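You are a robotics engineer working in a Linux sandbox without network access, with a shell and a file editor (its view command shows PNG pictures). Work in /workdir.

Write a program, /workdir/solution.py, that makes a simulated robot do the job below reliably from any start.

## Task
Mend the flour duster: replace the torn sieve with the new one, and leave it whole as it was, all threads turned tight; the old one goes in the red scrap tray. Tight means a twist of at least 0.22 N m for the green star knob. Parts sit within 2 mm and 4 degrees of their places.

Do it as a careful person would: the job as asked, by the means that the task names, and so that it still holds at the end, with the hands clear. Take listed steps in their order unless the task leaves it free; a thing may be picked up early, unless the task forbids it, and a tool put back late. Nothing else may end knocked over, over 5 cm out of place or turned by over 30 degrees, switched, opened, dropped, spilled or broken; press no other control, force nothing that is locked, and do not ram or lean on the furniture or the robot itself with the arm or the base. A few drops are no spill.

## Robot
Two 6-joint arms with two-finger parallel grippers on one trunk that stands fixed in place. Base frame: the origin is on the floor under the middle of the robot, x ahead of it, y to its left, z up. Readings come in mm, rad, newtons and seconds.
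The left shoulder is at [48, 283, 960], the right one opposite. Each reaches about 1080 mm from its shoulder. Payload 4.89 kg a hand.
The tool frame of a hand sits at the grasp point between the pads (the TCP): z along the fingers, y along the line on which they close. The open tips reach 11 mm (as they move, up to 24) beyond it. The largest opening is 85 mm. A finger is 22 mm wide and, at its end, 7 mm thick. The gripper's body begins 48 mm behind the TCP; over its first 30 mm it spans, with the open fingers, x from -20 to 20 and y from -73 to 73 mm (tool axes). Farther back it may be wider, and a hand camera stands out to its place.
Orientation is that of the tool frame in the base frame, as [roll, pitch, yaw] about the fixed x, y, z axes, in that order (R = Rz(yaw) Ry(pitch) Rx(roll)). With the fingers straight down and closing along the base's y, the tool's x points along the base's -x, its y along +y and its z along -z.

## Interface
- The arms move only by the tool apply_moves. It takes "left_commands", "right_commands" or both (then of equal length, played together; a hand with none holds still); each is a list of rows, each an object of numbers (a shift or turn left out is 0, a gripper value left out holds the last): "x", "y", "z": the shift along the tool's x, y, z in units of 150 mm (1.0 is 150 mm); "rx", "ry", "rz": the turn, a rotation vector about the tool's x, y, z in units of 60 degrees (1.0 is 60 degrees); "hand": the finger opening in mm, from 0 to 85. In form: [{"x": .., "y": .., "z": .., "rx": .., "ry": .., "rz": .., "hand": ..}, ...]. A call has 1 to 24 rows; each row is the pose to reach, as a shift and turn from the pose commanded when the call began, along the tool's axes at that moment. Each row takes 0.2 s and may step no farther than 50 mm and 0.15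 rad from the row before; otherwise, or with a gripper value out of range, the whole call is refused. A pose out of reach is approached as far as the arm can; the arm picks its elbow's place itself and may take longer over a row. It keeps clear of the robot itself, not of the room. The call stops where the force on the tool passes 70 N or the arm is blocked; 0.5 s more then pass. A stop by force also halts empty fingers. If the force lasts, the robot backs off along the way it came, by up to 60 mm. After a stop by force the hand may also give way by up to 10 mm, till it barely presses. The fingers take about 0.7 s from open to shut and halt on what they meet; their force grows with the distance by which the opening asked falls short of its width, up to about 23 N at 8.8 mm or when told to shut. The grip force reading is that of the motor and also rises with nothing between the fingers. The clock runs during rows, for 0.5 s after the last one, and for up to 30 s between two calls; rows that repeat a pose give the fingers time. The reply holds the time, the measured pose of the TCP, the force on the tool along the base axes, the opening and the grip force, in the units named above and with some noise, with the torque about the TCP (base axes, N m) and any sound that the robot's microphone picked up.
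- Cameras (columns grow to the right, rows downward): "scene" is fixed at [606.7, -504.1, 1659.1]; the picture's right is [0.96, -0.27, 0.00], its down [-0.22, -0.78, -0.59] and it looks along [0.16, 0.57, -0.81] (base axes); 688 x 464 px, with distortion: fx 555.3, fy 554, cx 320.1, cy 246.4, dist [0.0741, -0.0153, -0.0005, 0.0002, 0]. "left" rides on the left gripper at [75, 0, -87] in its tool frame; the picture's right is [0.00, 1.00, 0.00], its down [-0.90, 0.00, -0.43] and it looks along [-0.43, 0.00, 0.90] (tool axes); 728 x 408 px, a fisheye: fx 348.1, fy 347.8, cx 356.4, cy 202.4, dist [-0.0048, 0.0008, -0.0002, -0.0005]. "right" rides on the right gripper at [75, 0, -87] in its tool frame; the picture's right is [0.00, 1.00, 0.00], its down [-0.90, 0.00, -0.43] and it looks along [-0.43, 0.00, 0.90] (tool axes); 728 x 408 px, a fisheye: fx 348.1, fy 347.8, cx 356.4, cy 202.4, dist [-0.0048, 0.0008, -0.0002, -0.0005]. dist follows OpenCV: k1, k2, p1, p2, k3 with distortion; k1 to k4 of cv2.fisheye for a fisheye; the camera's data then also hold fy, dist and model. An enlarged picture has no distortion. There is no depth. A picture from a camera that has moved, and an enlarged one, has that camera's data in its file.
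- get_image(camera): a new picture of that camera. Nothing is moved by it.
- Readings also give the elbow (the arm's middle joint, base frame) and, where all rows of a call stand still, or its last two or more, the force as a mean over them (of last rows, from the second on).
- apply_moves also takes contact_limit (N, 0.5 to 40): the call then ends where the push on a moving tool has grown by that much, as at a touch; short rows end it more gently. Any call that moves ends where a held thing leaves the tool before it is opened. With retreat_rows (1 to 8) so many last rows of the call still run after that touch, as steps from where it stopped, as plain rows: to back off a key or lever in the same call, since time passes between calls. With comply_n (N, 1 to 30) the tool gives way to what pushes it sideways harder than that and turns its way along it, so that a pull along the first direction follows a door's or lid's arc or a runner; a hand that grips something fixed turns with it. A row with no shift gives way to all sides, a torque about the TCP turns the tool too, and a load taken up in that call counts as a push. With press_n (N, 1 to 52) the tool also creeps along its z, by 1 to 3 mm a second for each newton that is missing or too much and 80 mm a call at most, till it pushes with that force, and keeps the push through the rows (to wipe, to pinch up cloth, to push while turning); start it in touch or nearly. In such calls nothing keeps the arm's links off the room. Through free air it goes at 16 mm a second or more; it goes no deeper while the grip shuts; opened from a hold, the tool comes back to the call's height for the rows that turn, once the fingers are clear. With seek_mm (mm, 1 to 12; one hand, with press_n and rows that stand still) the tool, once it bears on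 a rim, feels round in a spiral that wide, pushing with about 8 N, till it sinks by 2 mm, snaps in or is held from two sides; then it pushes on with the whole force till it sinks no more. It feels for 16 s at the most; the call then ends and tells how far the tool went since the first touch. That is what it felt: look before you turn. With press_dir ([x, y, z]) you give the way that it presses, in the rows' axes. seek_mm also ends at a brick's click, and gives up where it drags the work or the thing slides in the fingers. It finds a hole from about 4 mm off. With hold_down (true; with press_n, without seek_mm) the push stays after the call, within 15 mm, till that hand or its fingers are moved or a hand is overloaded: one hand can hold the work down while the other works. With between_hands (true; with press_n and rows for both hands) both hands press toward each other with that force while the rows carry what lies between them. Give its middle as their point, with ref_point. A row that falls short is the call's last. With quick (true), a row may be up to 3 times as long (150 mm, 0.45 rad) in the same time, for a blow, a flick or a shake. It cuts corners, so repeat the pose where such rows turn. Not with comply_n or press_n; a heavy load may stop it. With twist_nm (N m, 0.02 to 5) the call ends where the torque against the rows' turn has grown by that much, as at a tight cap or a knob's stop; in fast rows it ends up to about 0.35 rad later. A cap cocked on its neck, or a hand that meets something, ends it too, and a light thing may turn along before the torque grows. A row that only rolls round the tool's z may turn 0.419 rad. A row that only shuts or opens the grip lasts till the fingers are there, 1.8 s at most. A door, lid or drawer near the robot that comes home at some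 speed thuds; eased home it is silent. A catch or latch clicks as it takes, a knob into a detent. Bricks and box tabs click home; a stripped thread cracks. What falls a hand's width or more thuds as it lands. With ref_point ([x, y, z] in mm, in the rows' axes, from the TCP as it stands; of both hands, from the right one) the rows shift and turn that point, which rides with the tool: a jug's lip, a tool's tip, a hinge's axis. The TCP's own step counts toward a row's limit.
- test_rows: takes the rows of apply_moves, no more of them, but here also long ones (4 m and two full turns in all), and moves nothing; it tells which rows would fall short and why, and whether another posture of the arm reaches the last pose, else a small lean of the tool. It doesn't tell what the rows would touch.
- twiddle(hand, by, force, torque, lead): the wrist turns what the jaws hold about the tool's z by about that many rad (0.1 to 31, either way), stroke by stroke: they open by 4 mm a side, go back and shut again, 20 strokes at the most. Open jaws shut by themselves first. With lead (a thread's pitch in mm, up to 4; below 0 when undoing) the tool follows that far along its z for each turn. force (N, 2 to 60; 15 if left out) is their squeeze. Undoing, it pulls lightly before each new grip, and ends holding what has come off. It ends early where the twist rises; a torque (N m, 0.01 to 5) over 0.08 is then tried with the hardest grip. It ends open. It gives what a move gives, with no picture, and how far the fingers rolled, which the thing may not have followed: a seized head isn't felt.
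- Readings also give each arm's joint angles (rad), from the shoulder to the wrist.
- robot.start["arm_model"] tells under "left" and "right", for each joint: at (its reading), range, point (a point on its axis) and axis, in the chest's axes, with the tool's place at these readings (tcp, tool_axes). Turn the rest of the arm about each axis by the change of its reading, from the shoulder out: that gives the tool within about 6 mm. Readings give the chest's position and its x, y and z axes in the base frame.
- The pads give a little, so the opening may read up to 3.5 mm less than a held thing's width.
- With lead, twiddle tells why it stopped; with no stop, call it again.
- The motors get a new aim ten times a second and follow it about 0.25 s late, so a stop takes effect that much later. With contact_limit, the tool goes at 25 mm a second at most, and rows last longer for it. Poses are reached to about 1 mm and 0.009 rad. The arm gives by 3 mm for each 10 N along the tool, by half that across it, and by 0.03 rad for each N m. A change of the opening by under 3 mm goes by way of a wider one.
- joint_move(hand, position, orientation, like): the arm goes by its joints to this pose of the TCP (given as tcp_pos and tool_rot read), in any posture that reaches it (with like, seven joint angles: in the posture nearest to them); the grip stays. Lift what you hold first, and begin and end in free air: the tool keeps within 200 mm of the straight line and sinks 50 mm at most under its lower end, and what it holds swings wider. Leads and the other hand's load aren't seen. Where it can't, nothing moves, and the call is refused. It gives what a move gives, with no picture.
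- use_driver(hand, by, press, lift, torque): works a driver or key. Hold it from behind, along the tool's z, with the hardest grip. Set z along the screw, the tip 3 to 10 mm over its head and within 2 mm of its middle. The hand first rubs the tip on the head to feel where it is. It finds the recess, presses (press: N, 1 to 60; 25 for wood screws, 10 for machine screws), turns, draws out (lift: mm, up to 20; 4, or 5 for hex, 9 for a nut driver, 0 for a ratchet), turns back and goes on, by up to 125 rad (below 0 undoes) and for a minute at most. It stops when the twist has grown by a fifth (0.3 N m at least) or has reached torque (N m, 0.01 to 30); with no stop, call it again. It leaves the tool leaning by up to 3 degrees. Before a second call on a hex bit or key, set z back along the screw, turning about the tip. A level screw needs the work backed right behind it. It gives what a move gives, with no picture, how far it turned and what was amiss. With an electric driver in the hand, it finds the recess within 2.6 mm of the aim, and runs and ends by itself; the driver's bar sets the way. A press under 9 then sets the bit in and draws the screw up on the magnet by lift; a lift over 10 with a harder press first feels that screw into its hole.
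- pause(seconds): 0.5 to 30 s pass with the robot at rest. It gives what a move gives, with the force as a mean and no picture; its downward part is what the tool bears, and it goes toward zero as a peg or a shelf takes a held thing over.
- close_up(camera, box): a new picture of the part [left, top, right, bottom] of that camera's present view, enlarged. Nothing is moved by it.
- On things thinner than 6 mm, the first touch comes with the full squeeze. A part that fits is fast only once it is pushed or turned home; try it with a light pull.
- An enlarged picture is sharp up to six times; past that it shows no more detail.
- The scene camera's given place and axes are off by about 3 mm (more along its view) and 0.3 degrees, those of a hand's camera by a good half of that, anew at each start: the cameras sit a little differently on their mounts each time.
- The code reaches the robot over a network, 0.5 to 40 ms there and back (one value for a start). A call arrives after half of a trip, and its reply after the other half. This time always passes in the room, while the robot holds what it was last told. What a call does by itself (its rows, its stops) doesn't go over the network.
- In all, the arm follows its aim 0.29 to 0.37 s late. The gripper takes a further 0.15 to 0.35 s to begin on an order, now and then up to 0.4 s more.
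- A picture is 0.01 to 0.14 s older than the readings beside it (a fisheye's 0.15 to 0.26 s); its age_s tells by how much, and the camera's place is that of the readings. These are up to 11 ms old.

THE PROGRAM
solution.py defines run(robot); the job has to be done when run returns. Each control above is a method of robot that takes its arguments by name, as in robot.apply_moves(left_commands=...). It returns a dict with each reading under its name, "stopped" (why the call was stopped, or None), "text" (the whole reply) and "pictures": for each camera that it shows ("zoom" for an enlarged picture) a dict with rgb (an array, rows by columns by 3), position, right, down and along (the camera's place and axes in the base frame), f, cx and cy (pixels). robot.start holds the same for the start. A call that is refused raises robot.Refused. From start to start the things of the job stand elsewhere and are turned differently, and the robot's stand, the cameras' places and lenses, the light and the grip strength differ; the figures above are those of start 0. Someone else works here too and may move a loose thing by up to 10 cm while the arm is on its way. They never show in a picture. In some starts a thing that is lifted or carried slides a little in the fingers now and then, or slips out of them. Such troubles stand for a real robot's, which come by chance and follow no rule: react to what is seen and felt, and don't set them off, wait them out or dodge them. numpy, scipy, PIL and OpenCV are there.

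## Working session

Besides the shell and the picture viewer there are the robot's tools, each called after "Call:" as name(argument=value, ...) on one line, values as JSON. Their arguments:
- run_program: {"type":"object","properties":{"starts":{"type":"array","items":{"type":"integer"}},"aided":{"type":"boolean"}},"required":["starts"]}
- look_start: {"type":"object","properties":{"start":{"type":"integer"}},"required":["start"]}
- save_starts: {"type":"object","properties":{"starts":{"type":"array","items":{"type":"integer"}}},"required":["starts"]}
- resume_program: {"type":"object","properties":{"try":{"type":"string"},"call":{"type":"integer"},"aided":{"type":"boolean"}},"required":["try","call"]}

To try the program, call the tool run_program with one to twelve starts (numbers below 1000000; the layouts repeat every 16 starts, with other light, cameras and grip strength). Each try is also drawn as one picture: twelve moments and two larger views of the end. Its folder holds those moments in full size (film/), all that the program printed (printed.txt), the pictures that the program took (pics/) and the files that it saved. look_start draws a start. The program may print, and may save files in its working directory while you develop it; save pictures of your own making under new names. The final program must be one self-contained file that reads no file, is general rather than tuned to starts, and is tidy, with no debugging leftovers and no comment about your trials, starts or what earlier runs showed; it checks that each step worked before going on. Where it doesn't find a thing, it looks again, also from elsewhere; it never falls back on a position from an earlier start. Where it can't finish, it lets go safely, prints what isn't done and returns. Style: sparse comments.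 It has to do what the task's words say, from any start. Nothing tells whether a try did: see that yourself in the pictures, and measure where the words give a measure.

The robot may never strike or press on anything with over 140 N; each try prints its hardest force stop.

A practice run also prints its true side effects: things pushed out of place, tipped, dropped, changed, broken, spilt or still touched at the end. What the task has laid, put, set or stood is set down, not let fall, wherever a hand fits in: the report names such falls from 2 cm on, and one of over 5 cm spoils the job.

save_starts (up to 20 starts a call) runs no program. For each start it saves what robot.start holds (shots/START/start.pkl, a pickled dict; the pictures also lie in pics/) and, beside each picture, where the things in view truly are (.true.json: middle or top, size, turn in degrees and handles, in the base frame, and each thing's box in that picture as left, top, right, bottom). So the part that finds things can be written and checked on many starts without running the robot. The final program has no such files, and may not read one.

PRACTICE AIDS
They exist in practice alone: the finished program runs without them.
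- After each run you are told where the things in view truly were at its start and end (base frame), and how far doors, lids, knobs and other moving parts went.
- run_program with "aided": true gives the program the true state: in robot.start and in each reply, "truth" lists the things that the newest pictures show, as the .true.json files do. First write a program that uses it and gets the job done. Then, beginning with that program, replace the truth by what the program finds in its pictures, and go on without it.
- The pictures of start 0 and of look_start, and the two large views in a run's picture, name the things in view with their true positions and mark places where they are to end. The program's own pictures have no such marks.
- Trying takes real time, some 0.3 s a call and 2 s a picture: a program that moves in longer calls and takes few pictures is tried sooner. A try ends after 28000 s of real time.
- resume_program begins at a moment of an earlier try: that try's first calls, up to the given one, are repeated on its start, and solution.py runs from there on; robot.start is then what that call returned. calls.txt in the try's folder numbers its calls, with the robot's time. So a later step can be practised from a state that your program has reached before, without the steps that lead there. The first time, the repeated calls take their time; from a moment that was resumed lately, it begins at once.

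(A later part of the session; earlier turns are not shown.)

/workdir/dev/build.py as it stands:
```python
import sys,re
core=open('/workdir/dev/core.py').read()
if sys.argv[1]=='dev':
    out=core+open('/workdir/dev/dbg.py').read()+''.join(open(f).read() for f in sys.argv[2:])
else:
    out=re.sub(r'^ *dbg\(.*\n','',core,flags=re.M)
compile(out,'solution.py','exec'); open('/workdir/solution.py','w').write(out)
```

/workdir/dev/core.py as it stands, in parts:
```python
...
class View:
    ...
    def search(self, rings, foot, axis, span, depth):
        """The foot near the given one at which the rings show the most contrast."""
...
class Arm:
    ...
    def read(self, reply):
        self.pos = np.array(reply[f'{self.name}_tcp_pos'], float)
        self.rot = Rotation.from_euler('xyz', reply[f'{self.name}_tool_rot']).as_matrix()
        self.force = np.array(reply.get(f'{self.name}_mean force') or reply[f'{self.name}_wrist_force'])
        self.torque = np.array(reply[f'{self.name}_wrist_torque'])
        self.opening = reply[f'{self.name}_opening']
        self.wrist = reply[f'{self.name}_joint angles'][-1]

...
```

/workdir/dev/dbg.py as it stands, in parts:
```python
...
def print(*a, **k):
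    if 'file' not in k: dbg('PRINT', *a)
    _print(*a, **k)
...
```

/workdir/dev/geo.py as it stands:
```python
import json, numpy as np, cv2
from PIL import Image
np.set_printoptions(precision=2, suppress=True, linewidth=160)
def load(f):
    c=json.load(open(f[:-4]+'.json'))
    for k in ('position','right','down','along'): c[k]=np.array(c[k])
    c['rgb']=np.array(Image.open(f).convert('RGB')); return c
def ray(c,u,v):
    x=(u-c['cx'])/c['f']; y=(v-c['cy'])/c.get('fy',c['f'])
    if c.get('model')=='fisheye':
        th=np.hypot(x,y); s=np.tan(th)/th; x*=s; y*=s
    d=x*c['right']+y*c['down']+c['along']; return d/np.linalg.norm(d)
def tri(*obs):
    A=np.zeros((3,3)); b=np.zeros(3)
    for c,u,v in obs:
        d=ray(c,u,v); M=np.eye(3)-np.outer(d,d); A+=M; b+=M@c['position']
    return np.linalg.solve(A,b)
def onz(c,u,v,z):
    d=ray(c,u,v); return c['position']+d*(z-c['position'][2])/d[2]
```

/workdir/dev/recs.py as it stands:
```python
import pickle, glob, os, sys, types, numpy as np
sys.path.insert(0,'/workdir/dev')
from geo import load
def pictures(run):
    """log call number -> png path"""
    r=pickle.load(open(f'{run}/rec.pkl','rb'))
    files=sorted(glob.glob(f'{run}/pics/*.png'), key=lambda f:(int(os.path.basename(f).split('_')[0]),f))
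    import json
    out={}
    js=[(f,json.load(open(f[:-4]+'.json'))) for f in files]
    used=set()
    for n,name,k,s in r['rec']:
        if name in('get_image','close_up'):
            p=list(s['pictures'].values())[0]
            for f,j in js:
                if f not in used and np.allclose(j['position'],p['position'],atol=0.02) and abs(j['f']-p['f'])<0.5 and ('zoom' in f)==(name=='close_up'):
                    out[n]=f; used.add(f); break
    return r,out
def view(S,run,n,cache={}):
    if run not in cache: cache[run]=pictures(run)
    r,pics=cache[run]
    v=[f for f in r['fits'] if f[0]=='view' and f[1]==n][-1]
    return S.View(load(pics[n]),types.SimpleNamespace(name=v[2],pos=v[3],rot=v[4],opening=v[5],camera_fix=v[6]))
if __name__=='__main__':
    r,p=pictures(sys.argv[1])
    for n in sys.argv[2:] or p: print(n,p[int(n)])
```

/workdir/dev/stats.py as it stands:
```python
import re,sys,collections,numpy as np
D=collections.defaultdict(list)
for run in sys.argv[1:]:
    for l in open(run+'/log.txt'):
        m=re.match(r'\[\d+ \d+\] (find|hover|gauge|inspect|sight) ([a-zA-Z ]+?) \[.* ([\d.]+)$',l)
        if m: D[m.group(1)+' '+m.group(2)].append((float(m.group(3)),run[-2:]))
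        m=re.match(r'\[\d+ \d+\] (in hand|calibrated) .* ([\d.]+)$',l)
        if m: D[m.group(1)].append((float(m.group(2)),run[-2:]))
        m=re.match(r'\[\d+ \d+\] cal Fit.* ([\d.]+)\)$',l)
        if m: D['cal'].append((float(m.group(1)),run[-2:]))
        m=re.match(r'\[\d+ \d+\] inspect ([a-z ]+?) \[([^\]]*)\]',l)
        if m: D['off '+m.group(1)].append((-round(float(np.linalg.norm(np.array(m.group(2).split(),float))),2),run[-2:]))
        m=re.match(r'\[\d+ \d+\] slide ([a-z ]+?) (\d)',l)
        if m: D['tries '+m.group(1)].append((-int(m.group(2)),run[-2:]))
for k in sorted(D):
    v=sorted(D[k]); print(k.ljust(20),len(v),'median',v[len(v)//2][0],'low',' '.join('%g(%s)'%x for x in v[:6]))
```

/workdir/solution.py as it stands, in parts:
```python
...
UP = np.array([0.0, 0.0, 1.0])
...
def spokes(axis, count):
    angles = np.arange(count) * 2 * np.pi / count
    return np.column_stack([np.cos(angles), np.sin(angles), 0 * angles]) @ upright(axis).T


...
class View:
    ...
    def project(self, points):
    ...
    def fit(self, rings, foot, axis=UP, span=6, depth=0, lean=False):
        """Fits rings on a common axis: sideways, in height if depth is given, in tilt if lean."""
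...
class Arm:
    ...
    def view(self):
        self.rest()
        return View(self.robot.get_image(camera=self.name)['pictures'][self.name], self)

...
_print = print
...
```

```bash
cd /workdir && grep -v "truth.*\(sieve\|board\|flour\)" runs/023_start18/log.txt | cut -c1-190 | head -120
```

```text
[1 421]       truth duster cover [777.0, 152.0, 863.0] -59.000 0 [850.0, 876.0]
[1 421]       truth green star knob [776.0, 151.0, 934.0] 87.000 0 [921.0, 948.0]
[5 422] gauge knob [-0.4  -0.08  0.  ] 1.000
[6 423]       truth green star knob [776.0, 151.0, 933.0] 87.000 0 [919.0, 947.0]
[7 425]       truth green star knob [646.0, 282.0, 933.0] 87.000 0 [920.0, 947.0]
[10 428]       truth green star knob [646.0, 281.0, 933.0] 87.000 0 [920.0, 947.0]
[11 428]       truth green star knob [646.0, 282.0, 933.0] 87.000 0 [920.0, 947.0]
[12 430]    >> apply_moves ['heard: thud']
[12 430]       truth green star knob [652.0, 271.0, 766.0] 75.000 46 [737.0, 795.0]
[17 435] PRINT drop (-130, 130, 170) (-120, 160, 170) [[652.0, 271.0, 766.0], 75.0, 46, [737.0, 795.0]]
[20 437] mat 23.000 [[635.0, -253.0], [629.0, 426.0], [961.0, 429.0], [967.0, -250.0]]
[32 449] knob pose [654.27 267.29 772.14] [ 0.27 -0.75  0.6 ] 0.122 [np.float64(0.13), np.float64(0.13), np.float64(0.13), np.float64(0.14), np.float64(0.14), np.float64(0.15)]
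[37 460]       truth green star knob [653.0, 272.0, 766.0] 76.000 47 [737.0, 795.0]
[37 460] turn knob -1.229 0.000 0.620 [0.03 0.21 0.36] 41.500 [-0.05  0.11  0.17]
[38 461]       truth green star knob [653.0, 272.0, 935.0] 76.000 47 [906.0, 964.0]
[40 463]       truth green star knob [650.0, 268.0, 935.0] 145.000 47 [906.0, 964.0]
[41 465]       truth green star knob [746.0, 336.0, 937.0] 148.000 11 [919.0, 955.0]
[42 467]       truth green star knob [746.0, 335.0, 798.0] 148.000 11 [781.0, 816.0]
[43 469]       truth green star knob [747.0, 336.0, 770.0] 148.000 11 [752.0, 788.0]
[44 470]       truth green star knob [747.0, 336.0, 765.0] 148.000 11 [747.0, 783.0]
[44 470] laid True [-0.06  0.48  2.34] [0.6 0.4 0. ] 41.500
[45 472]       truth green star knob [742.0, 337.0, 763.0] 150.000 0 [750.0, 777.0]
[53 481] knob pose [742.81 337.01 770.33] [ 0.13 -0.08  0.99] 0.191 [np.float64(0.19), np.float64(0.2), np.float64(0.2), np.float64(0.2), np.float64(0.2), np.float64(0.2)]
[56 486] PRINT stood [742.81 337.01 750.63] [[742.0, 337.0, 763.0], 150.0, 0, [750.0, 777.0]]
[60 491] hover knob [742.98 336.93 750.63] [ 0.16 -0.08  0.  ] 1.000
[63 496]       truth green star knob [743.0, 337.0, 764.0] 150.000 1 [750.0, 778.0]
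[63 496] grasp knob 41.700 [0.01 0.03 0.07]
[65 497] in hand [ 0.11 -0.3   0.  ] [0. 0. 1.] 1.000
[66 498]       truth green star knob [742.0, 337.0, 796.0] 150.000 1 [782.0, 810.0]
[67 500]       truth green star knob [743.0, 333.0, 934.0] 150.000 1 [920.0, 948.0]
[68 503]       truth green star knob [777.0, 182.0, 934.0] 150.000 1 [920.0, 948.0]
[70 504]       truth green star knob [776.0, 181.0, 933.0] 150.000 1 [919.0, 947.0]
[72 507]       truth green star knob [777.0, 182.0, 874.0] 156.000 16 [853.0, 894.0]
[77 512] PRINT drop (0, 30, 170) None [[777.0, 182.0, 874.0], 156.0, 16, [853.0, 894.0]]
[80 514] mat 24.000 [[635.0, -252.0], [630.0, 426.0], [961.0, 428.0], [966.0, -249.0]]
[92 526] knob pose [777.23 183.43 880.44] [0.09 0.31 0.95] 0.157 [np.float64(0.16), np.float64(0.17), np.float64(0.17), np.float64(0.17), np.float64(0.17), np.float64(0.17)]
[97 537]       truth green star knob [776.0, 182.0, 874.0] 157.000 16 [853.0, 894.0]
[97 537] turn knob -1.585 0.000 0.000 [-0.63 -0.03  0.26] 42.100 [-0.07 -0.12 -0.01]
[98 539]       truth green star knob [776.0, 182.0, 935.0] 157.000 16 [915.0, 956.0]
[99 540]       truth green star knob [776.0, 182.0, 936.0] 157.000 16 [915.0, 956.0]
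[100 541]       truth green star knob [777.0, 183.0, 935.0] -121.000 16 [915.0, 956.0]
[101 543]       truth green star knob [716.0, 318.0, 935.0] -121.000 16 [915.0, 956.0]
[102 546]       truth green star knob [716.0, 319.0, 798.0] -121.000 16 [777.0, 818.0]
[103 548]       truth green star knob [715.0, 319.0, 771.0] -121.000 16 [751.0, 792.0]
[104 549]       truth green star knob [715.0, 319.0, 766.0] -121.000 16 [745.0, 786.0]
[104 549] laid True [-0.71  0.09  2.7 ] [-0.1  0.1 -0.4] 42.100
[105 550]       truth green star knob [720.0, 318.0, 763.0] -122.000 0 [750.0, 777.0]
[113 560] knob pose [720.61 317.93 770.6 ] [ 0.16 -0.05  0.99] 0.184 [np.float64(0.19), np.float64(0.19), np.float64(0.19), np.float64(0.19), np.float64(0.19), np.float64(0.2)]
[116 564] PRINT stood [720.61 317.93 750.9 ] [[720.0, 318.0, 763.0], -122.0, 0, [750.0, 777.0]]
[120 568] hover knob [720.76 317.69 750.9 ] [ 0.15 -0.23  0.  ] 1.000
[123 573]       truth green star knob [720.0, 318.0, 764.0] -122.000 1 [750.0, 777.0]
[123 573] grasp knob 41.300 [-0.02 -0.22  0.11]
[125 574] in hand [-0.28  0.15  0.  ] [0. 0. 1.] 1.000
[126 575]       truth green star knob [720.0, 318.0, 793.0] -122.000 1 [779.0, 807.0]
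[127 577]       truth green star knob [720.0, 318.0, 933.0] -122.000 1 [919.0, 947.0]
[128 578]       truth green star knob [716.0, 211.0, 933.0] -122.000 1 [919.0, 946.0]
[129 579]       truth green star knob [716.0, 212.0, 932.0] -122.000 1 [919.0, 946.0]
[131 581]       truth green star knob [716.0, 212.0, 933.0] -122.000 1 [920.0, 947.0]
[132 582]       truth green star knob [717.0, 211.0, 933.0] -122.000 1 [919.0, 947.0]
[133 583]       truth green star knob [716.0, 212.0, 932.0] -122.000 1 [918.0, 946.0]
[134 584]    >> apply_moves ['heard: thud']
[134 584]       truth green star knob [713.0, 227.0, 763.0] -154.000 180 [750.0, 777.0]
[139 589] PRINT drop (-60, 60, 170) (0, 50, 170) [[713.0, 227.0, 763.0], -154.0, 180, [750.0, 777.0]]
[142 591] mat 23.000 [[634.0, -253.0], [629.0, 427.0], [961.0, 429.0], [967.0, -250.0]]
[154 603] knob pose [713.59 226.81 758.24] [-0.02 -0.01 -1.  ] 0.156 [np.float64(0.16), np.float64(0.22), np.float64(0.22), np.float64(0.22), np.float64(0.22), np.float64(0.22)]
[159 615]       truth green star knob [714.0, 228.0, 764.0] -153.000 180 [750.0, 777.0]
[159 615] turn knob -0.872 0.000 0.000 [ 0.71  0.49 -0.14] 41.000 [-0.01 -0.25  1.98]
[160 616]       truth green star knob [713.0, 227.0, 941.0] -153.000 180 [928.0, 955.0]
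[161 617]       truth green star knob [713.0, 227.0, 941.0] -153.000 180 [927.0, 954.0]
[162 618]       truth green star knob [713.0, 226.0, 941.0] -108.000 180 [927.0, 954.0]
[163 620]       truth green star knob [720.0, 334.0, 940.0] -110.000 180 [926.0, 954.0]
[164 623]       truth green star knob [721.0, 334.0, 809.0] -110.000 180 [796.0, 823.0]
[165 624]       truth green star knob [720.0, 335.0, 783.0] -110.000 180 [769.0, 796.0]
[166 628]       truth green star knob [720.0, 335.0, 764.0] -110.000 180 [750.0, 777.0]
[166 628] laid True [ -0.01   0.19 -11.7 ] [0.3 0.3 0.1] 41.000
[167 629]       truth green star knob [720.0, 335.0, 763.0] -110.000 180 [750.0, 777.0]
[175 638] knob pose [720.79 334.89 758.63] [ 0.    0.01 -1.  ] 0.167 [np.float64(0.17), np.float64(0.22), np.float64(0.22), np.float64(0.23), np.float64(0.23), np.float64(0.23)]
[180 650]       truth green star knob [721.0, 336.0, 764.0] -110.000 180 [750.0, 777.0]
[180 650] turn knob 2.372 -0.750 0.620 [ 0.51  0.35 -0.49] 41.900 [ 0.24 -0.09  0.28]
[181 651]       truth green star knob [720.0, 336.0, 834.0] -110.000 180 [820.0, 847.0]
[182 653]       truth green star knob [713.0, 343.0, 833.0] -116.000 137 [804.0, 861.0]
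[183 655]       truth green star knob [721.0, 340.0, 833.0] 113.000 137 [804.0, 861.0]
[184 657]       truth green star knob [716.0, 334.0, 838.0] 88.000 102 [808.0, 867.0]
[185 658]       truth green star knob [717.0, 333.0, 807.0] 88.000 102 [777.0, 836.0]
[186 660]       truth green star knob [716.0, 334.0, 779.0] 88.000 102 [750.0, 809.0]
[187 661]       truth green star knob [716.0, 334.0, 773.0] 88.000 102 [744.0, 803.0]
[187 661] laid True [0.4  0.31 1.69] [ 0.7 -0.6  0.4] 41.900
[188 662]       truth green star knob [685.0, 338.0, 763.0] 54.000 0 [750.0, 777.0]
[196 672] knob pose [685.05 337.71 770.37] [0.11 0.01 0.99] 0.178 [np.float64(0.18), np.float64(0.19), np.float64(0.19), np.float64(0.19), np.float64(0.19), np.float64(0.19)]
[199 677] PRINT stood [685.05 337.71 750.67] [[685.0, 338.0, 763.0], 54.0, 0, [750.0, 777.0]]
[199 677] real time 415.531
```

View /workdir/runs/023_start18/film.png

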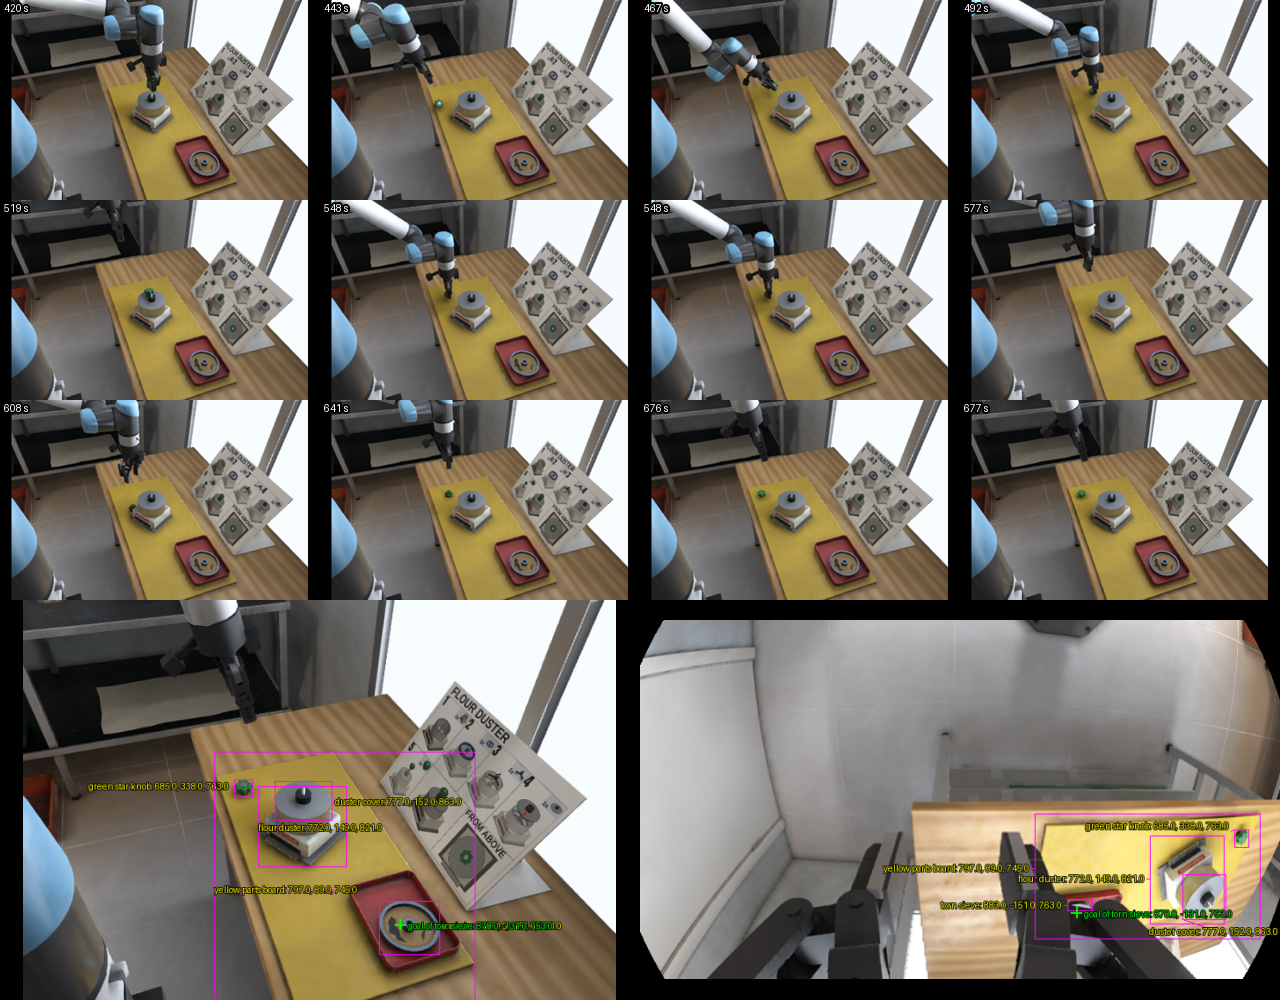

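```bash
cd /workdir && python dev/build.py dev && cp dev/core.py dev/core_v2.py
```

```text
(no output)
```

Call:
run_program(starts=[32,33,34,35,36,37,38,39,40,41,42,43], aided=true)

```text
start 32: the program ran to its end; ended at 541 s after 376 calls; force stops 0; side effects: none; picture: runs/024_start32/film.png
truly, at the start (base frame, mm): flour duster middle [776.0, 133.0, 821.0], turned -129.0 degrees; new sieve middle [701.0, -68.0, 759.0], turned -72.0 degrees; duster cover middle [780.0, 129.0, 863.0], turned -129.0 degrees; green star knob middle [780.0, 129.0, 889.0], turned -129.0 degrees; red scrap tray top [873.0, -173.0, 753.0], turned -90.0 degrees
truly, at the end (base frame, mm): flour duster middle [776.0, 133.0, 821.0], turned -129.0 degrees; duster cover middle [781.0, 129.0, 863.0], turned -129.0 degrees; green star knob middle [780.0, 129.0, 889.0], turned -10.0 degrees; torn sieve middle [875.0, -190.0, 763.0], turned -150.0 degrees; red scrap tray top [873.0, -173.0, 753.0], turned -90.0 degrees
The duster is mended.

start 33: the program ran to its end; ended at 581 s after 387 calls; force stops 0; side effects: none; picture: runs/024_start33/film.png
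truly, at the start (base frame, mm): flour duster middle [817.0, 107.0, 821.0], turned -119.0 degrees; new sieve middle [705.0, -219.0, 759.0], turned 111.0 degrees; duster cover middle [821.0, 105.0, 863.0], turned -119.0 degrees; green star knob middle [821.0, 105.0, 889.0], turned -119.0 degrees; red scrap tray top [920.0, -190.0, 753.0], turned -90.0 degrees
truly, at the end (base frame, mm): flour duster middle [817.0, 107.0, 821.0], turned -119.0 degrees; duster cover middle [822.0, 106.0, 863.0], turned -119.0 degrees; green star knob middle [821.0, 105.0, 889.0], turned -4.0 degrees; torn sieve middle [920.0, -212.0, 763.0], turned -140.0 degrees; red scrap tray top [920.0, -190.0, 753.0], turned -90.0 degrees
The duster is mended.

start 34: the program ran to its end; ended at 559 s after 375 calls; force stops 0; side effects: none; picture: runs/024_start34/film.png
truly, at the start (base frame, mm): flour duster middle [772.0, 149.0, 821.0], turned -59.0 degrees; new sieve middle [672.0, -56.0, 759.0], turned -120.0 degrees; duster cover middle [776.0, 152.0, 863.0], turned -59.0 degrees; green star knob middle [776.0, 152.0, 889.0], turned -59.0 degrees; red scrap tray top [878.0, -131.0, 753.0], turned -90.0 degrees
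truly, at the end (base frame, mm): flour duster middle [772.0, 149.0, 821.0], turned -59.0 degrees; duster cover middle [776.0, 152.0, 863.0], turned -58.0 degrees; green star knob middle [776.0, 152.0, 889.0], turned 66.0 degrees; torn sieve middle [883.0, -149.0, 763.0], turned -80.0 degrees; red scrap tray top [878.0, -131.0, 753.0], turned -90.0 degrees
The duster is mended.

start 35: the program ran to its end; ended at 549 s after 369 calls; force stops 0; side effects: none; picture: runs/024_start35/film.png
truly, at the start (base frame, mm): flour duster middle [839.0, 115.0, 821.0], turned -47.0 degrees; new sieve middle [769.0, -178.0, 759.0], turned -77.0 degrees; duster cover middle [843.0, 118.0, 863.0], turned -47.0 degrees; green star knob middle [843.0, 118.0, 889.0], turned -47.0 degrees; red scrap tray top [925.0, -125.0, 753.0], turned -90.0 degrees
truly, at the end (base frame, mm): flour duster middle [839.0, 114.0, 821.0], turned -47.0 degrees; duster cover middle [843.0, 118.0, 863.0], turned -46.0 degrees; green star knob middle [843.0, 118.0, 889.0], turned 69.0 degrees; torn sieve middle [928.0, -147.0, 763.0], turned -64.0 degrees; red scrap tray top [925.0, -125.0, 753.0], turned -90.0 degrees
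Trouble: the fingers met something above the cover
The duster is mended.

start 36: the program ran to its end; ended at 570 s after 388 calls; force stops 0; side effects: none; picture: runs/024_start36/film.png
truly, at the start (base frame, mm): flour duster middle [739.0, 117.0, 821.0], turned -66.0 degrees; new sieve middle [669.0, -175.0, 759.0], turned 158.0 degrees; duster cover middle [744.0, 120.0, 863.0], turned -66.0 degrees; green star knob middle [744.0, 120.0, 889.0], turned -66.0 degrees; red scrap tray top [866.0, -155.0, 753.0], turned -90.0 degrees
truly, at the end (base frame, mm): flour duster middle [739.0, 117.0, 821.0], turned -66.0 degrees; duster cover middle [745.0, 118.0, 863.0], turned -67.0 degrees; green star knob middle [744.0, 119.0, 889.0], turned 49.0 degrees; torn sieve middle [870.0, -177.0, 763.0], turned -67.0 degrees; red scrap tray top [866.0, -155.0, 753.0], turned -90.0 degrees
The duster is mended.

start 37: the program ran to its end; ended at 572 s after 402 calls; force stops 0; side effects: none; picture: runs/024_start37/film.png
truly, at the start (base frame, mm): flour duster middle [841.0, 251.0, 821.0], turned -137.0 degrees; new sieve middle [766.0, 22.0, 759.0], turned -110.0 degrees; duster cover middle [845.0, 247.0, 863.0], turned -137.0 degrees; green star knob middle [845.0, 247.0, 889.0], turned -137.0 degrees; red scrap tray top [920.0, -56.0, 753.0], turned -91.0 degrees
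truly, at the end (base frame, mm): flour duster middle [841.0, 251.0, 821.0], turned -137.0 degrees; duster cover middle [845.0, 246.0, 863.0], turned -136.0 degrees; green star knob middle [845.0, 247.0, 889.0], turned -73.0 degrees; torn sieve middle [922.0, -41.0, 763.0], turned -153.0 degrees; red scrap tray top [920.0, -56.0, 753.0], turned -91.0 degrees
The duster is mended.

start 38: the program ran to its end; ended at 523 s after 362 calls; force stops 0; side effects: none; picture: runs/024_start38/film.png
truly, at the start (base frame, mm): flour duster middle [785.0, 261.0, 821.0], turned -81.0 degrees; new sieve middle [696.0, 72.0, 759.0], turned 103.0 degrees; duster cover middle [791.0, 262.0, 863.0], turned -81.0 degrees; green star knob middle [791.0, 262.0, 889.0], turned -81.0 degrees; red scrap tray top [868.0, 64.0, 753.0], turned -91.0 degrees
truly, at the end (base frame, mm): flour duster middle [785.0, 261.0, 821.0], turned -81.0 degrees; duster cover middle [790.0, 262.0, 863.0], turned -80.0 degrees; green star knob middle [791.0, 262.0, 889.0], turned 50.0 degrees; torn sieve middle [870.0, 82.0, 763.0], turned -81.0 degrees; red scrap tray top [868.0, 64.0, 753.0], turned -91.0 degrees
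The duster is mended.

start 39: the program ran to its end; ended at 564 s after 371 calls; force stops 0; side effects: none; picture: runs/024_start39/film.png
truly, at the start (base frame, mm): flour duster middle [726.0, 154.0, 821.0], turned -94.0 degrees; new sieve middle [684.0, -187.0, 759.0], turned 0.0 degrees; duster cover middle [731.0, 153.0, 863.0], turned -94.0 degrees; green star knob middle [731.0, 153.0, 889.0], turned -94.0 degrees; red scrap tray top [877.0, -154.0, 753.0], turned -90.0 degrees
truly, at the end (base frame, mm): flour duster middle [726.0, 154.0, 821.0], turned -94.0 degrees; duster cover middle [730.0, 154.0, 863.0], turned -94.0 degrees; green star knob middle [731.0, 154.0, 889.0], turned 27.0 degrees; torn sieve middle [878.0, -173.0, 763.0], turned -118.0 degrees; red scrap tray top [877.0, -154.0, 753.0], turned -90.0 degrees
The duster is mended.

start 40: the program ran to its end; ended at 567 s after 403 calls; force stops 0; side effects: none; picture: runs/024_start40/film.png
truly, at the start (base frame, mm): flour duster middle [732.0, 216.0, 821.0], turned -73.0 degrees; new sieve middle [689.0, -79.0, 759.0], turned -39.0 degrees; duster cover middle [737.0, 217.0, 863.0], turned -73.0 degrees; green star knob middle [737.0, 217.0, 889.0], turned -73.0 degrees; red scrap tray top [875.0, -25.0, 753.0], turned -90.0 degrees
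truly, at the end (base frame, mm): flour duster middle [732.0, 216.0, 821.0], turned -73.0 degrees; duster cover middle [738.0, 217.0, 863.0], turned -74.0 degrees; green star knob middle [737.0, 218.0, 889.0], turned 50.0 degrees; torn sieve middle [877.0, -6.0, 763.0], turned -85.0 degrees; red scrap tray top [875.0, -25.0, 753.0], turned -90.0 degrees
Trouble: the knob is not where it was
The duster is mended.

start 41: the program ran to its end; ended at 582 s after 395 calls; force stops 0; side effects: none; picture: runs/024_start41/film.png
truly, at the start (base frame, mm): flour duster middle [826.0, 305.0, 821.0], turned -94.0 degrees; new sieve middle [670.0, 146.0, 759.0], turned -88.0 degrees; duster cover middle [831.0, 305.0, 863.0], turned -94.0 degrees; green star knob middle [831.0, 305.0, 889.0], turned -94.0 degrees; red scrap tray top [875.0, 25.0, 753.0], turned -90.0 degrees
truly, at the end (base frame, mm): flour duster middle [826.0, 305.0, 821.0], turned -94.0 degrees; duster cover middle [831.0, 305.0, 863.0], turned -94.0 degrees; green star knob middle [831.0, 305.0, 889.0], turned -15.0 degrees; torn sieve middle [876.0, 42.0, 763.0], turned -94.0 degrees; red scrap tray top [875.0, 25.0, 753.0], turned -90.0 degrees
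Trouble: the left arm stopped: out of reach
The duster is mended.

start 42: the program ran to its end; ended at 579 s after 394 calls; force stops 0; side effects: none; picture: runs/024_start42/film.png
truly, at the start (base frame, mm): flour duster middle [829.0, 98.0, 821.0], turned -76.0 degrees; new sieve middle [671.0, -103.0, 759.0], turned 46.0 degrees; duster cover middle [834.0, 99.0, 863.0], turned -76.0 degrees; green star knob middle [834.0, 99.0, 889.0], turned -76.0 degrees; red scrap tray top [875.0, -175.0, 753.0], turned -90.0 degrees
truly, at the end (base frame, mm): flour duster middle [829.0, 98.0, 821.0], turned -76.0 degrees; duster cover middle [834.0, 100.0, 863.0], turned -75.0 degrees; green star knob middle [834.0, 99.0, 889.0], turned 39.0 degrees; torn sieve middle [879.0, -194.0, 763.0], turned -91.0 degrees; red scrap tray top [875.0, -175.0, 753.0], turned -90.0 degrees
Trouble: the fingers missed the rotor
Trouble: the left arm stopped: stopped in row 6 (left hand): the held thing left the tool; the commanded pose is now the measured one
The duster is mended.

start 43: the program ran to its end; ended at 584 s after 409 calls; force stops 0; side effects: none; picture: runs/024_start43/film.png
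truly, at the start (base frame, mm): flour duster middle [767.0, 272.0, 821.0], turned -80.0 degrees; new sieve middle [667.0, -73.0, 759.0], turned 57.0 degrees; duster cover middle [772.0, 273.0, 863.0], turned -80.0 degrees; green star knob middle [772.0, 273.0, 889.0], turned -80.0 degrees; red scrap tray top [881.0, -47.0, 753.0], turned -90.0 degrees; yellow parts board middle [801.0, 173.0, 745.0], turned -90.0 degrees
truly, at the end (base frame, mm): flour duster middle [767.0, 273.0, 821.0], turned -80.0 degrees; duster cover middle [773.0, 274.0, 863.0], turned -76.0 degrees; green star knob middle [772.0, 274.0, 889.0], turned 37.0 degrees; torn sieve middle [884.0, -33.0, 763.0], turned -98.0 degrees; red scrap tray top [881.0, -46.0, 753.0], turned -90.0 degrees
Trouble: the left arm stopped: out of reach
The duster is mended.
```

```bash
cd /workdir; for s in 35 40 41 42 43; do echo "=== $s"; grep -n -B9 -A7 "PRINT Trouble" runs/024_start$s/log.txt | grep -v "truth \(flour\|yellow\)" | cut -c1-200; done
```

```text
=== 35
150-[226 350] slide rotor 0 True [-0.15  0.02 71.4 ] [ 0.5 -0.1  0.3]
151-[227 351]       truth brush rotor [849.0, 111.0, 837.0] -48.000 0 [821.0, 852.0]
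152-[232 355] sight rotor [-0.02 -0.08  0.  ] 0.861
153-[232 355] inspect rotor [-0.18  0.1   0.  ] 0.708
154-[232 355] DONE put the rotor back
155-[235 358] mat 21.000 [[676.0, -246.0], [676.0, 434.0], [1010.0, 434.0], [1010.0, -246.0]]
156-[235 358] find cover [904.33 316.23 750.23] 1.000
157-[239 364] hover cover [906.49 318.94 750.23] [2.16 2.71 0.  ] 0.957
158-[240 365]       truth duster cover [912.0, 356.0, 763.0] -46.000 0 [750.0, 776.0]
159:[242 367] PRINT Trouble: the fingers met something above the cover
160-[248 375] mat 21.000 [[1010.0, -246.0], [678.0, -246.0], [678.0, 434.0], [1010.0, 434.0]]
161-[248 375] find cover [908.33 352.23 750.23] 1.000
162-[252 380] hover cover [911.47 355.85 750.23] [3.14 3.62 0.  ] 0.942
163-[256 385] grasp cover 33.000 [ 0.13 -0.26  0.11]
164-[258 386] in hand [-0.19  0.63  0.  ] [0. 0. 1.] 0.941
165-[259 388]       truth duster cover [912.0, 356.0, 793.0] -46.000 0 [780.0, 806.0]
166-[260 390]       truth duster cover [895.0, 295.0, 933.0] -46.000 0 [920.0, 946.0]
=== 40
188-[284 398] slide cover 0 True [  0.    -0.93 100.2 ] [ 1.2  0.1 -2.1]
189-[290 403] sight cover [ 0.32 -0.57  0.  ] 0.819
190-[290 403] inspect cover [-0.   -0.07  0.  ] 0.903
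191-[290 403] DONE put the cover back
192-[293 406] mat 21.000 [[628.0, -144.0], [628.0, 536.0], [962.0, 536.0], [962.0, -144.0]]
193-[293 406] find knob [675.72 375.67 750.5 ] 0.991
194-[295 410]       truth green star knob [718.0, 409.0, 763.0] 74.000 0 [750.0, 777.0]
195-[296 411]       truth green star knob [755.0, 437.0, 763.0] 73.000 0 [750.0, 777.0]
196-[297 411] hover knob [675.72 373.67 750.5 ] [ 0. -2.  0.] 0.000
197:[297 411] PRINT Trouble: the knob is not where it was
198-[303 418] sight knob [ 0.15 -0.05  0.  ] 0.986
199-[303 418] inspect knob [-3.22 -3.61  0.  ] 0.194
200-[306 421] mat 21.000 [[628.0, -144.0], [628.0, 538.0], [962.0, 538.0], [962.0, -144.0]]
201-[318 435] knob pose [755.19 438.42 770.57] [0.11 0.04 0.99] 0.174 [np.float64(0.18), np.float64(0.18), np.float64(0.18), np.float64(0.18), np.float64(0.19), np.float64(0.19)]
202-[322 441] hover knob [755.3  438.46 750.87] [0.11 0.03 0.  ] 1.000
203-[330 449]       truth green star knob [755.0, 438.0, 764.0] 74.000 0 [750.0, 777.0]
204-[330 449] grasp knob 41.200 [-0.12  0.02  0.1 ]
=== 41
99-[166 274]       truth torn sieve [865.0, 124.0, 929.0] -94.000 0 [919.0, 939.0]
100-[167 275]       truth torn sieve [878.0, 43.0, 818.0] -94.000 0 [809.0, 828.0]
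101-[169 276] gauge torn sieve [-0.12  0.02 -0.  ] 0.848
102-[170 277]       truth torn sieve [878.0, 43.0, 808.0] -94.000 0 [799.0, 818.0]
103-[171 278]       truth torn sieve [877.0, 41.0, 807.0] -94.000 0 [798.0, 816.0]
104-[172 280]       truth torn sieve [876.0, 42.0, 769.0] -94.000 0 [760.0, 778.0]
105-[173 282]       truth torn sieve [876.0, 42.0, 763.0] -94.000 0 [754.0, 772.0]
106-[173 282] set down torn sieve [877.69  42.48 753.25] True 1.201 [ 0.4 -0.4  0.2]
107-[176 286]    >> apply_moves ['left hand out of reach, approached as far as the arm can: row 4 (row 4: joint 3 at its end (1 is at the shoulder); short by 18.0 mm and 0.0 rad)']
108:[176 286] PRINT Trouble: the left arm stopped: out of reach
109-[182 293] mat 23.000 [[630.0, -95.0], [630.0, 585.0], [960.0, 585.0], [960.0, -95.0]]
110-[182 293] tray [877.85  24.35] [186. 140.]
111-[182 293] find torn sieve [877.85  41.35 750.25] 0.854
112-[182 293] DONE put the torn sieve in the tray
113-[185 296] mat 24.000 [[632.0, -93.0], [629.0, 583.0], [960.0, 585.0], [963.0, -92.0]]
114-[185 296] find new sieve [669.85 147.35 750.25] 0.961
115-[189 301] hover new sieve [670.8  146.69 750.25] [ 0.95 -0.66  0.  ] 0.776
=== 42
130-[199 316] sight new sieve [-0.09 -0.18  0.  ] 0.852
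131-[199 316] inspect new sieve [-0.56 -0.6   0.  ] 0.674
132-[199 316] DONE put the new sieve in
133-[202 320] mat 25.000 [[630.0, -294.0], [630.0, 382.0], [960.0, 382.0], [960.0, -294.0]]
134-[202 320] find rotor [732.43 329.56 749.79] 0.807
135-[206 325] hover rotor [736.89 335.4  749.79] [4.46 5.84 0.  ] 0.951
136-[207 326]       truth brush rotor [720.0, 279.0, 765.0] -75.000 0 [750.0, 781.0]
137-[208 327]       truth brush rotor [707.0, 245.0, 765.0] -76.000 0 [750.0, 781.0]
138-[210 330] grasp rotor 0.000 [0.15 0.16 0.17]
139:[210 330] PRINT Trouble: the fingers missed the rotor
140-[216 338] mat 25.000 [[958.0, -294.0], [630.0, -294.0], [630.0, 382.0], [958.0, 382.0]]
141-[216 338] find rotor [700.43 247.56 749.79] 0.801
142-[220 343] hover rotor [705.15 255.2  749.79] [4.72 7.64 0.  ] 0.965
143-[226 350]       truth brush rotor [707.0, 245.0, 766.0] -76.000 0 [750.0, 781.0]
144-[226 350] grasp rotor 21.200 [ 0.07  0.   -0.05]
145-[228 351] in hand [-0.08 -0.04  0.  ] [0. 0. 1.] 0.956
146-[228 351] rotor yaw 0.006
--
170-[254 382] mat 25.000 [[630.0, -295.0], [630.0, 381.0], [960.0, 381.0], [960.0, -295.0]]
171-[254 382] find cover [898.07 299.34 749.79] 0.993
172-[258 387] hover cover [899.8  300.87 749.79] [1.72 1.53 0.  ] 0.951
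173-[266 396]       truth duster cover [899.0, 301.0, 763.0] -76.000 0 [750.0, 776.0]
174-[266 396] grasp cover 32.600 [-0.1   0.01  0.21]
175-[268 397] in hand [-0.5   0.37  0.  ] [0. 0. 1.] 0.957
176-[269 398]       truth duster cover [898.0, 300.0, 792.0] -76.000 0 [779.0, 805.0]
177-[270 400]    >> apply_moves ['stopped in row 6 (left hand): the held thing left the tool; the commanded pose is now the measured one']
178-[270 400]       truth duster cover [894.0, 287.0, 763.0] -75.000 0 [750.0, 776.0]
179:[270 400] PRINT Trouble: the left arm stopped: stopped in row 6 (left hand): the held thing left the tool; the commanded pose is now the measured one
180-[275 406] mat 25.000 [[960.0, -295.0], [630.0, -295.0], [630.0, 381.0], [960.0, 381.0]]
181-[275 406] find cover [892.07 285.34 749.79] 0.999
182-[279 412] hover cover [894.41 287.55 749.79] [2.34 2.22 0.  ] 0.942
183-[282 416]       truth duster cover [894.0, 288.0, 763.0] -75.000 0 [750.0, 776.0]
184-[282 416] grasp cover 32.700 [-0.1  -0.1   0.13]
185-[284 418] in hand [-0.11  0.65  0.  ] [0. 0. 1.] 0.968
186-[285 419]       truth duster cover [893.0, 288.0, 793.0] -75.000 0 [780.0, 806.0]
=== 43
97-[164 258]       truth torn sieve [882.0, -30.0, 817.0] -98.000 0 [807.0, 827.0]
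98-[165 260]       truth torn sieve [882.0, -29.0, 817.0] -98.000 0 [808.0, 827.0]
99-[166 260] gauge torn sieve [ 0.2   0.1  -0.03] 0.886
100-[167 260]       truth torn sieve [883.0, -30.0, 806.0] -98.000 0 [796.0, 815.0]
101-[168 261]       truth torn sieve [883.0, -31.0, 808.0] -98.000 0 [799.0, 817.0]
102-[169 264]       truth torn sieve [883.0, -32.0, 771.0] -98.000 0 [762.0, 780.0]
103-[170 265]       truth torn sieve [884.0, -33.0, 763.0] -98.000 0 [754.0, 772.0]
104-[170 265] set down torn sieve [882.62 -31.36 753.02] True 0.910 [-0.4 -0.4  1.7]
105-[173 269]    >> apply_moves ['left hand out of reach, approached as far as the arm can: row 4 (row 4: joint 3 at its end (1 is at the shoulder); short by 10.0 mm and 0.0 rad)']
106:[173 269] PRINT Trouble: the left arm stopped: out of reach
107-[179 276] mat 23.000 [[634.0, -166.0], [634.0, 512.0], [966.0, 512.0], [966.0, -166.0]]
108-[179 276] tray [881.59 -47.33] [186. 140.]
109-[179 276] find torn sieve [883.59 -34.33 750.02] 0.831
110-[179 276] DONE put the torn sieve in the tray
111-[182 280] mat 23.000 [[634.0, -166.0], [634.0, 514.0], [966.0, 514.0], [966.0, -166.0]]
112-[182 280] find new sieve [665.59 -72.33 750.02] 0.937
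113-[186 287] hover new sieve [666.38 -72.46 750.02] [ 0.79 -0.12  0.  ] 0.784
```

```bash
cd /workdir && python dev/stats.py runs/024_* 2>&1 | cut -c1-220 | tail -40; python dev/slides.py runs/024_* 2>&1 | cut -c1-200 | tail -40
```

```text
cal                  69 median 0.97 low 0.89(38) 0.91(36) 0.91(39) 0.92(32) 0.92(37) 0.92(40)
calibrated           12 median 0.089 low 0.082(33) 0.083(41) 0.085(38) 0.086(37) 0.086(39) 0.089(34)
find cover           14 median 1.0 low 0.991(37) 0.993(42) 0.994(33) 0.996(34) 0.999(32) 0.999(42)
find knob            12 median 0.99 low 0.969(35) 0.977(37) 0.977(38) 0.982(42) 0.989(32) 0.989(41)
find new sieve       12 median 0.937 low 0.906(39) 0.918(35) 0.92(33) 0.924(34) 0.928(38) 0.932(40)
find rotor           13 median 0.84 low 0.801(42) 0.807(42) 0.81(34) 0.824(41) 0.836(39) 0.837(36)
find torn sieve      36 median 0.759 low 0.04(38) 0.046(35) 0.077(40) 0.089(39) 0.143(34) 0.16(41)
gauge again          18 median 0.936 low 0.858(33) 0.866(36) 0.875(39) 0.876(43) 0.887(42) 0.888(34)
gauge cover          24 median 0.957 low 0.881(42) 0.892(35) 0.898(33) 0.913(40) 0.93(38) 0.936(36)
gauge knob           24 median 1.0 low 0.694(39) 1(32) 1(32) 1(33) 1(33) 1(34)
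gauge new sieve      12 median 0.819 low 0.234(43) 0.742(42) 0.752(35) 0.776(37) 0.789(39) 0.793(32)
gauge rotor          24 median 0.907 low 0.821(33) 0.842(33) 0.842(38) 0.847(40) 0.849(32) 0.863(36)
gauge torn sieve     12 median 0.792 low 0.368(39) 0.547(34) 0.557(32) 0.559(33) 0.658(42) 0.685(35)
hover cover          14 median 0.942 low 0.927(41) 0.928(32) 0.928(38) 0.938(43) 0.941(37) 0.942(35)
hover knob           13 median 1.0 low 0(40) 1(32) 1(33) 1(34) 1(35) 1(36)
hover new sieve      12 median 0.79 low 0.737(40) 0.77(37) 0.776(38) 0.776(41) 0.779(32) 0.784(43)
hover rotor          13 median 0.938 low 0.917(33) 0.917(41) 0.924(40) 0.931(34) 0.931(36) 0.931(38)
in hand              49 median 0.926 low 0.716(34) 0.729(42) 0.742(40) 0.751(43) 0.756(35) 0.769(32)
inspect cover        24 median 0.903 low 0.875(35) 0.875(36) 0.889(32) 0.889(32) 0.889(34) 0.889(34)
inspect knob         49 median 1.0 low 0.194(40) 1(32) 1(32) 1(32) 1(32) 1(33)
inspect new sieve    12 median 0.701 low 0.59(40) 0.653(37) 0.674(42) 0.681(32) 0.681(36) 0.701(39)
inspect rotor        24 median 0.681 low 0.569(41) 0.611(32) 0.611(43) 0.639(35) 0.653(36) 0.653(37)
inspect torn sieve   12 median 0.861 low 0.764(41) 0.806(40) 0.812(43) 0.84(36) 0.854(32) 0.861(35)
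off cover            24 median -0.06 low -0.17(39) -0.12(33) -0.12(39) -0.09(34) -0.08(33) -0.08(34)
off knob             49 median -0.57 low -4.84(40) -0.83(38) -0.82(37) -0.82(38) -0.8(38) -0.78(37)
off new sieve        12 median -0.62 low -0.82(42) -0.78(35) -0.75(41) -0.73(37) -0.7(32) -0.7(34)
off rotor            24 median -0.18 low -0.9(43) -0.86(41) -0.75(38) -0.74(33) -0.72(42) -0.7(36)
off torn sieve       12 median -0.05 low -0.09(33) -0.09(39) -0.08(35) -0.06(41) -0.06(42) -0.05(34)
sight None           12 median 0.869 low 0.551(35) 0.806(40) 0.82(43) 0.843(39) 0.85(41) 0.861(32)
sight cover          36 median 0.889 low 0.727(39) 0.736(38) 0.759(34) 0.764(33) 0.782(33) 0.782(39)
sight knob           49 median 0.972 low 0.903(33) 0.903(36) 0.917(32) 0.917(32) 0.917(32) 0.917(33)
sight new sieve      24 median 0.847 low 0.764(43) 0.796(32) 0.796(41) 0.806(34) 0.81(32) 0.819(36)
sight rotor          36 median 0.849 low 0.778(41) 0.806(32) 0.824(33) 0.829(36) 0.829(38) 0.831(35)
sight torn sieve     24 median 0.861 low 0.796(32) 0.796(38) 0.822(41) 0.828(36) 0.833(38) 0.833(41)
tries cover          13 median 0 low -1(43) 0(32) 0(33) 0(34) 0(35) 0(36)
tries knob           14 median 0 low -1(37) -1(43) 0(32) 0(33) 0(34) 0(35)
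tries new sieve      15 median 0 low -1(35) -1(36) -1(43) 0(32) 0(33) 0(34)
tries rotor          12 median 0 low 0(32) 0(33) 0(34) 0(35) 0(36) 0(37)
024_start39 156 263.7 torn sieve rel [ 2.5 -0.  26.8] d [ 1.5 -0.1  3.9] tilt 0 tcp [ 877.9 -174.8  837.9] 21.0 43.3
024_start39 162 271.3 torn sieve rel [ 3.   0.6 31.1] d [1.  0.4 4.8] tilt 0 tcp [ 880.4 -175.4  794.2] 21.0 43.9
024_start39 297 438.9 green star knob rel [0.8 0.2 9.9] d [-0.1  0.  -3.8] tilt 0 tcp [731.8 303.8 946.9] 41.2 41.8
024_start42 149 251.5 torn sieve rel [ 3.1 -0.2 24.5] d [ 0.9 -0.1  1.7] tilt 0 tcp [859.1 -84.7 950.5] 21.3 25.9
024_start43 195 295.7 new sieve rel [-1.4 -0.3 29.1] d [-0.7 -0.3  8.2] tilt 0 tcp [666.5 -71.6 811.1] 21.9 24.3
024_start43 325 449.4 green star knob rel [-0.4  0.1 14.5] d [0.1 0.2 1.9] tilt 1 tcp [711.5 436.  944.5] 41.2 29.1
```

```bash
cd /workdir && grep -n -B6 -A14 "sight None" runs/024_start35/log.txt | grep -v "truth \(flour\|yellow\)" | cut -c1-200; python - <<'E'
import sys; sys.path[:0]=['/workdir','/workdir/dev']
import recs,re
run='runs/024_start35'; r,p=recs.pictures(run)
n=int(re.search(r'\[(\d+) \d+\] sight None',open(run+'/log.txt').read()).group(1)); print(n,p[n])
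import shutil; shutil.copy(p[n],'/tmp/k.png')
E
```

```text
102-[166 277] grasp new sieve 21.900 [-0.07  0.01  0.13]
103-[168 278] in hand [0.26 0.26 0.  ] [0. 0. 1.] 0.756
104-[169 279]       truth new sieve [769.0, -178.0, 789.0] -77.000 0 [779.0, 798.0]
105-[170 281]       truth new sieve [798.0, -63.0, 930.0] -77.000 0 [921.0, 939.0]
106-[171 284]       truth new sieve [842.0, 268.0, 931.0] -37.000 0 [921.0, 940.0]
107-[172 285]       truth new sieve [842.0, 268.0, 930.0] -37.000 0 [921.0, 940.0]
108:[173 285] sight None [ 0.78 -1.45  0.  ] 0.551
109-[174 287]       truth new sieve [843.0, 117.0, 930.0] -37.000 0 [921.0, 939.0]
110-[176 288] gauge new sieve [-0.17  0.06  0.02] 0.752
111-[179 291]       truth new sieve [844.0, 117.0, 929.0] -36.000 0 [919.0, 938.0]
112-[180 292]       truth new sieve [843.0, 116.0, 904.0] -36.000 0 [894.0, 913.0]
113-[181 293]       truth new sieve [844.0, 117.0, 905.0] -37.000 0 [895.0, 914.0]
114-[182 294]       truth new sieve [843.0, 117.0, 904.0] -37.000 0 [894.0, 913.0]
115-[184 296]       truth new sieve [843.0, 117.0, 904.0] -37.000 0 [895.0, 914.0]
116-[184 296] start [ -0.23   0.25 145.59]
117-[185 301]       truth new sieve [843.0, 118.0, 852.0] -37.000 0 [843.0, 862.0]
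118-[185 301] slide new sieve 0 True [-0.13  0.95 93.09] [-0.7  1.   0.7]
119-[186 304]       truth new sieve [843.0, 118.0, 828.0] -37.000 0 [819.0, 837.0]
120-[186 304] wiggled [-0.24  0.83 69.19] [-0.4  2.4  0.8]
121-[187 305]       truth new sieve [843.0, 118.0, 829.0] -37.000 0 [820.0, 838.0]
122-[188 306]       truth new sieve [843.0, 118.0, 830.0] -37.000 0 [821.0, 839.0]
173 runs/024_start35/pics/206_zoom.png
```

View /tmp/k.png

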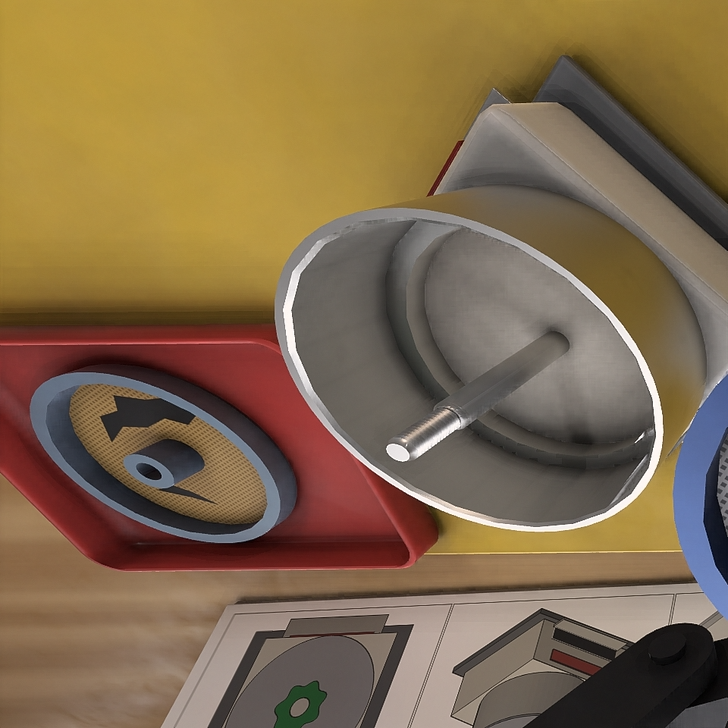

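```bash
cd /workdir && cat > /tmp/t9.py <<'E'
import sys,re,pickle,time; sys.path[:0]=['/workdir','/workdir/dev']
import solution as S, numpy as np, cv2, recs
from solution import *
run='runs/024_start35'; r,p=recs.pictures(run); n=173
v=recs.view(S,run,n)
F=[f for f in r['fits'] if f[0]=='fit' and f[1]==n]
for f in F:
    a,k,res,scr=f[2:]; v.screens=scr; S._print(a,k,res)
    rings,foot=a[:2]
    S._print('search',v.search(rings,foot,UP,6,0)-foot)
    for span in (6,1,0): 
        q=v.fit(rings,foot,UP,span); S._print(span,q.foot-foot,q.support)
    im=cv2.resize(v.rgb,None,fx=2,fy=2)
    for ft,col in ((foot,(0,255,0)),(res[0],(255,0,0))):
        for rad,h in rings:
            for q in v.project(ft+h*UP+rad*spokes(UP,72)): cv2.circle(im,tuple((2*q+.5).round().astype(int)),1,col,-1)
    cv2.imwrite('/tmp/k.png',im[380:1100,520:1400,::-1])
E
python /tmp/t9.py; grep "flour duster" runs/024_start35/log.txt | cut -c1-120
```

```text
(((3.05, 142), (59.5, 106), (56.8, 106)), array([842.04, 118.42, 750.23]), array([0., 0., 1.]), 6, 0) {} (array([842.82, 116.97, 750.23]), array([0., 0., 1.]), np.float64(0.5509259259259259))
search [ 0. -2.  0.]
6 [ 0.78 -1.45  0.  ] 0.5509259259259259
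1 [ 0.78 -1.45  0.  ] 0.5509259259259259
0 [ 0.78 -1.44  0.  ] 0.5462962962962963
[1 2]       truth flour duster [839.0, 115.0, 821.0] -47.000 0 [750.0, 892.0]
[8 9]       truth flour duster leaflet [1142.0, 2.0, 873.0] -87.000 0 [740.0, 1005.0]
[336 503]       truth flour duster [839.0, 114.0, 821.0] -47.000 0 [750.0, 892.0]
```

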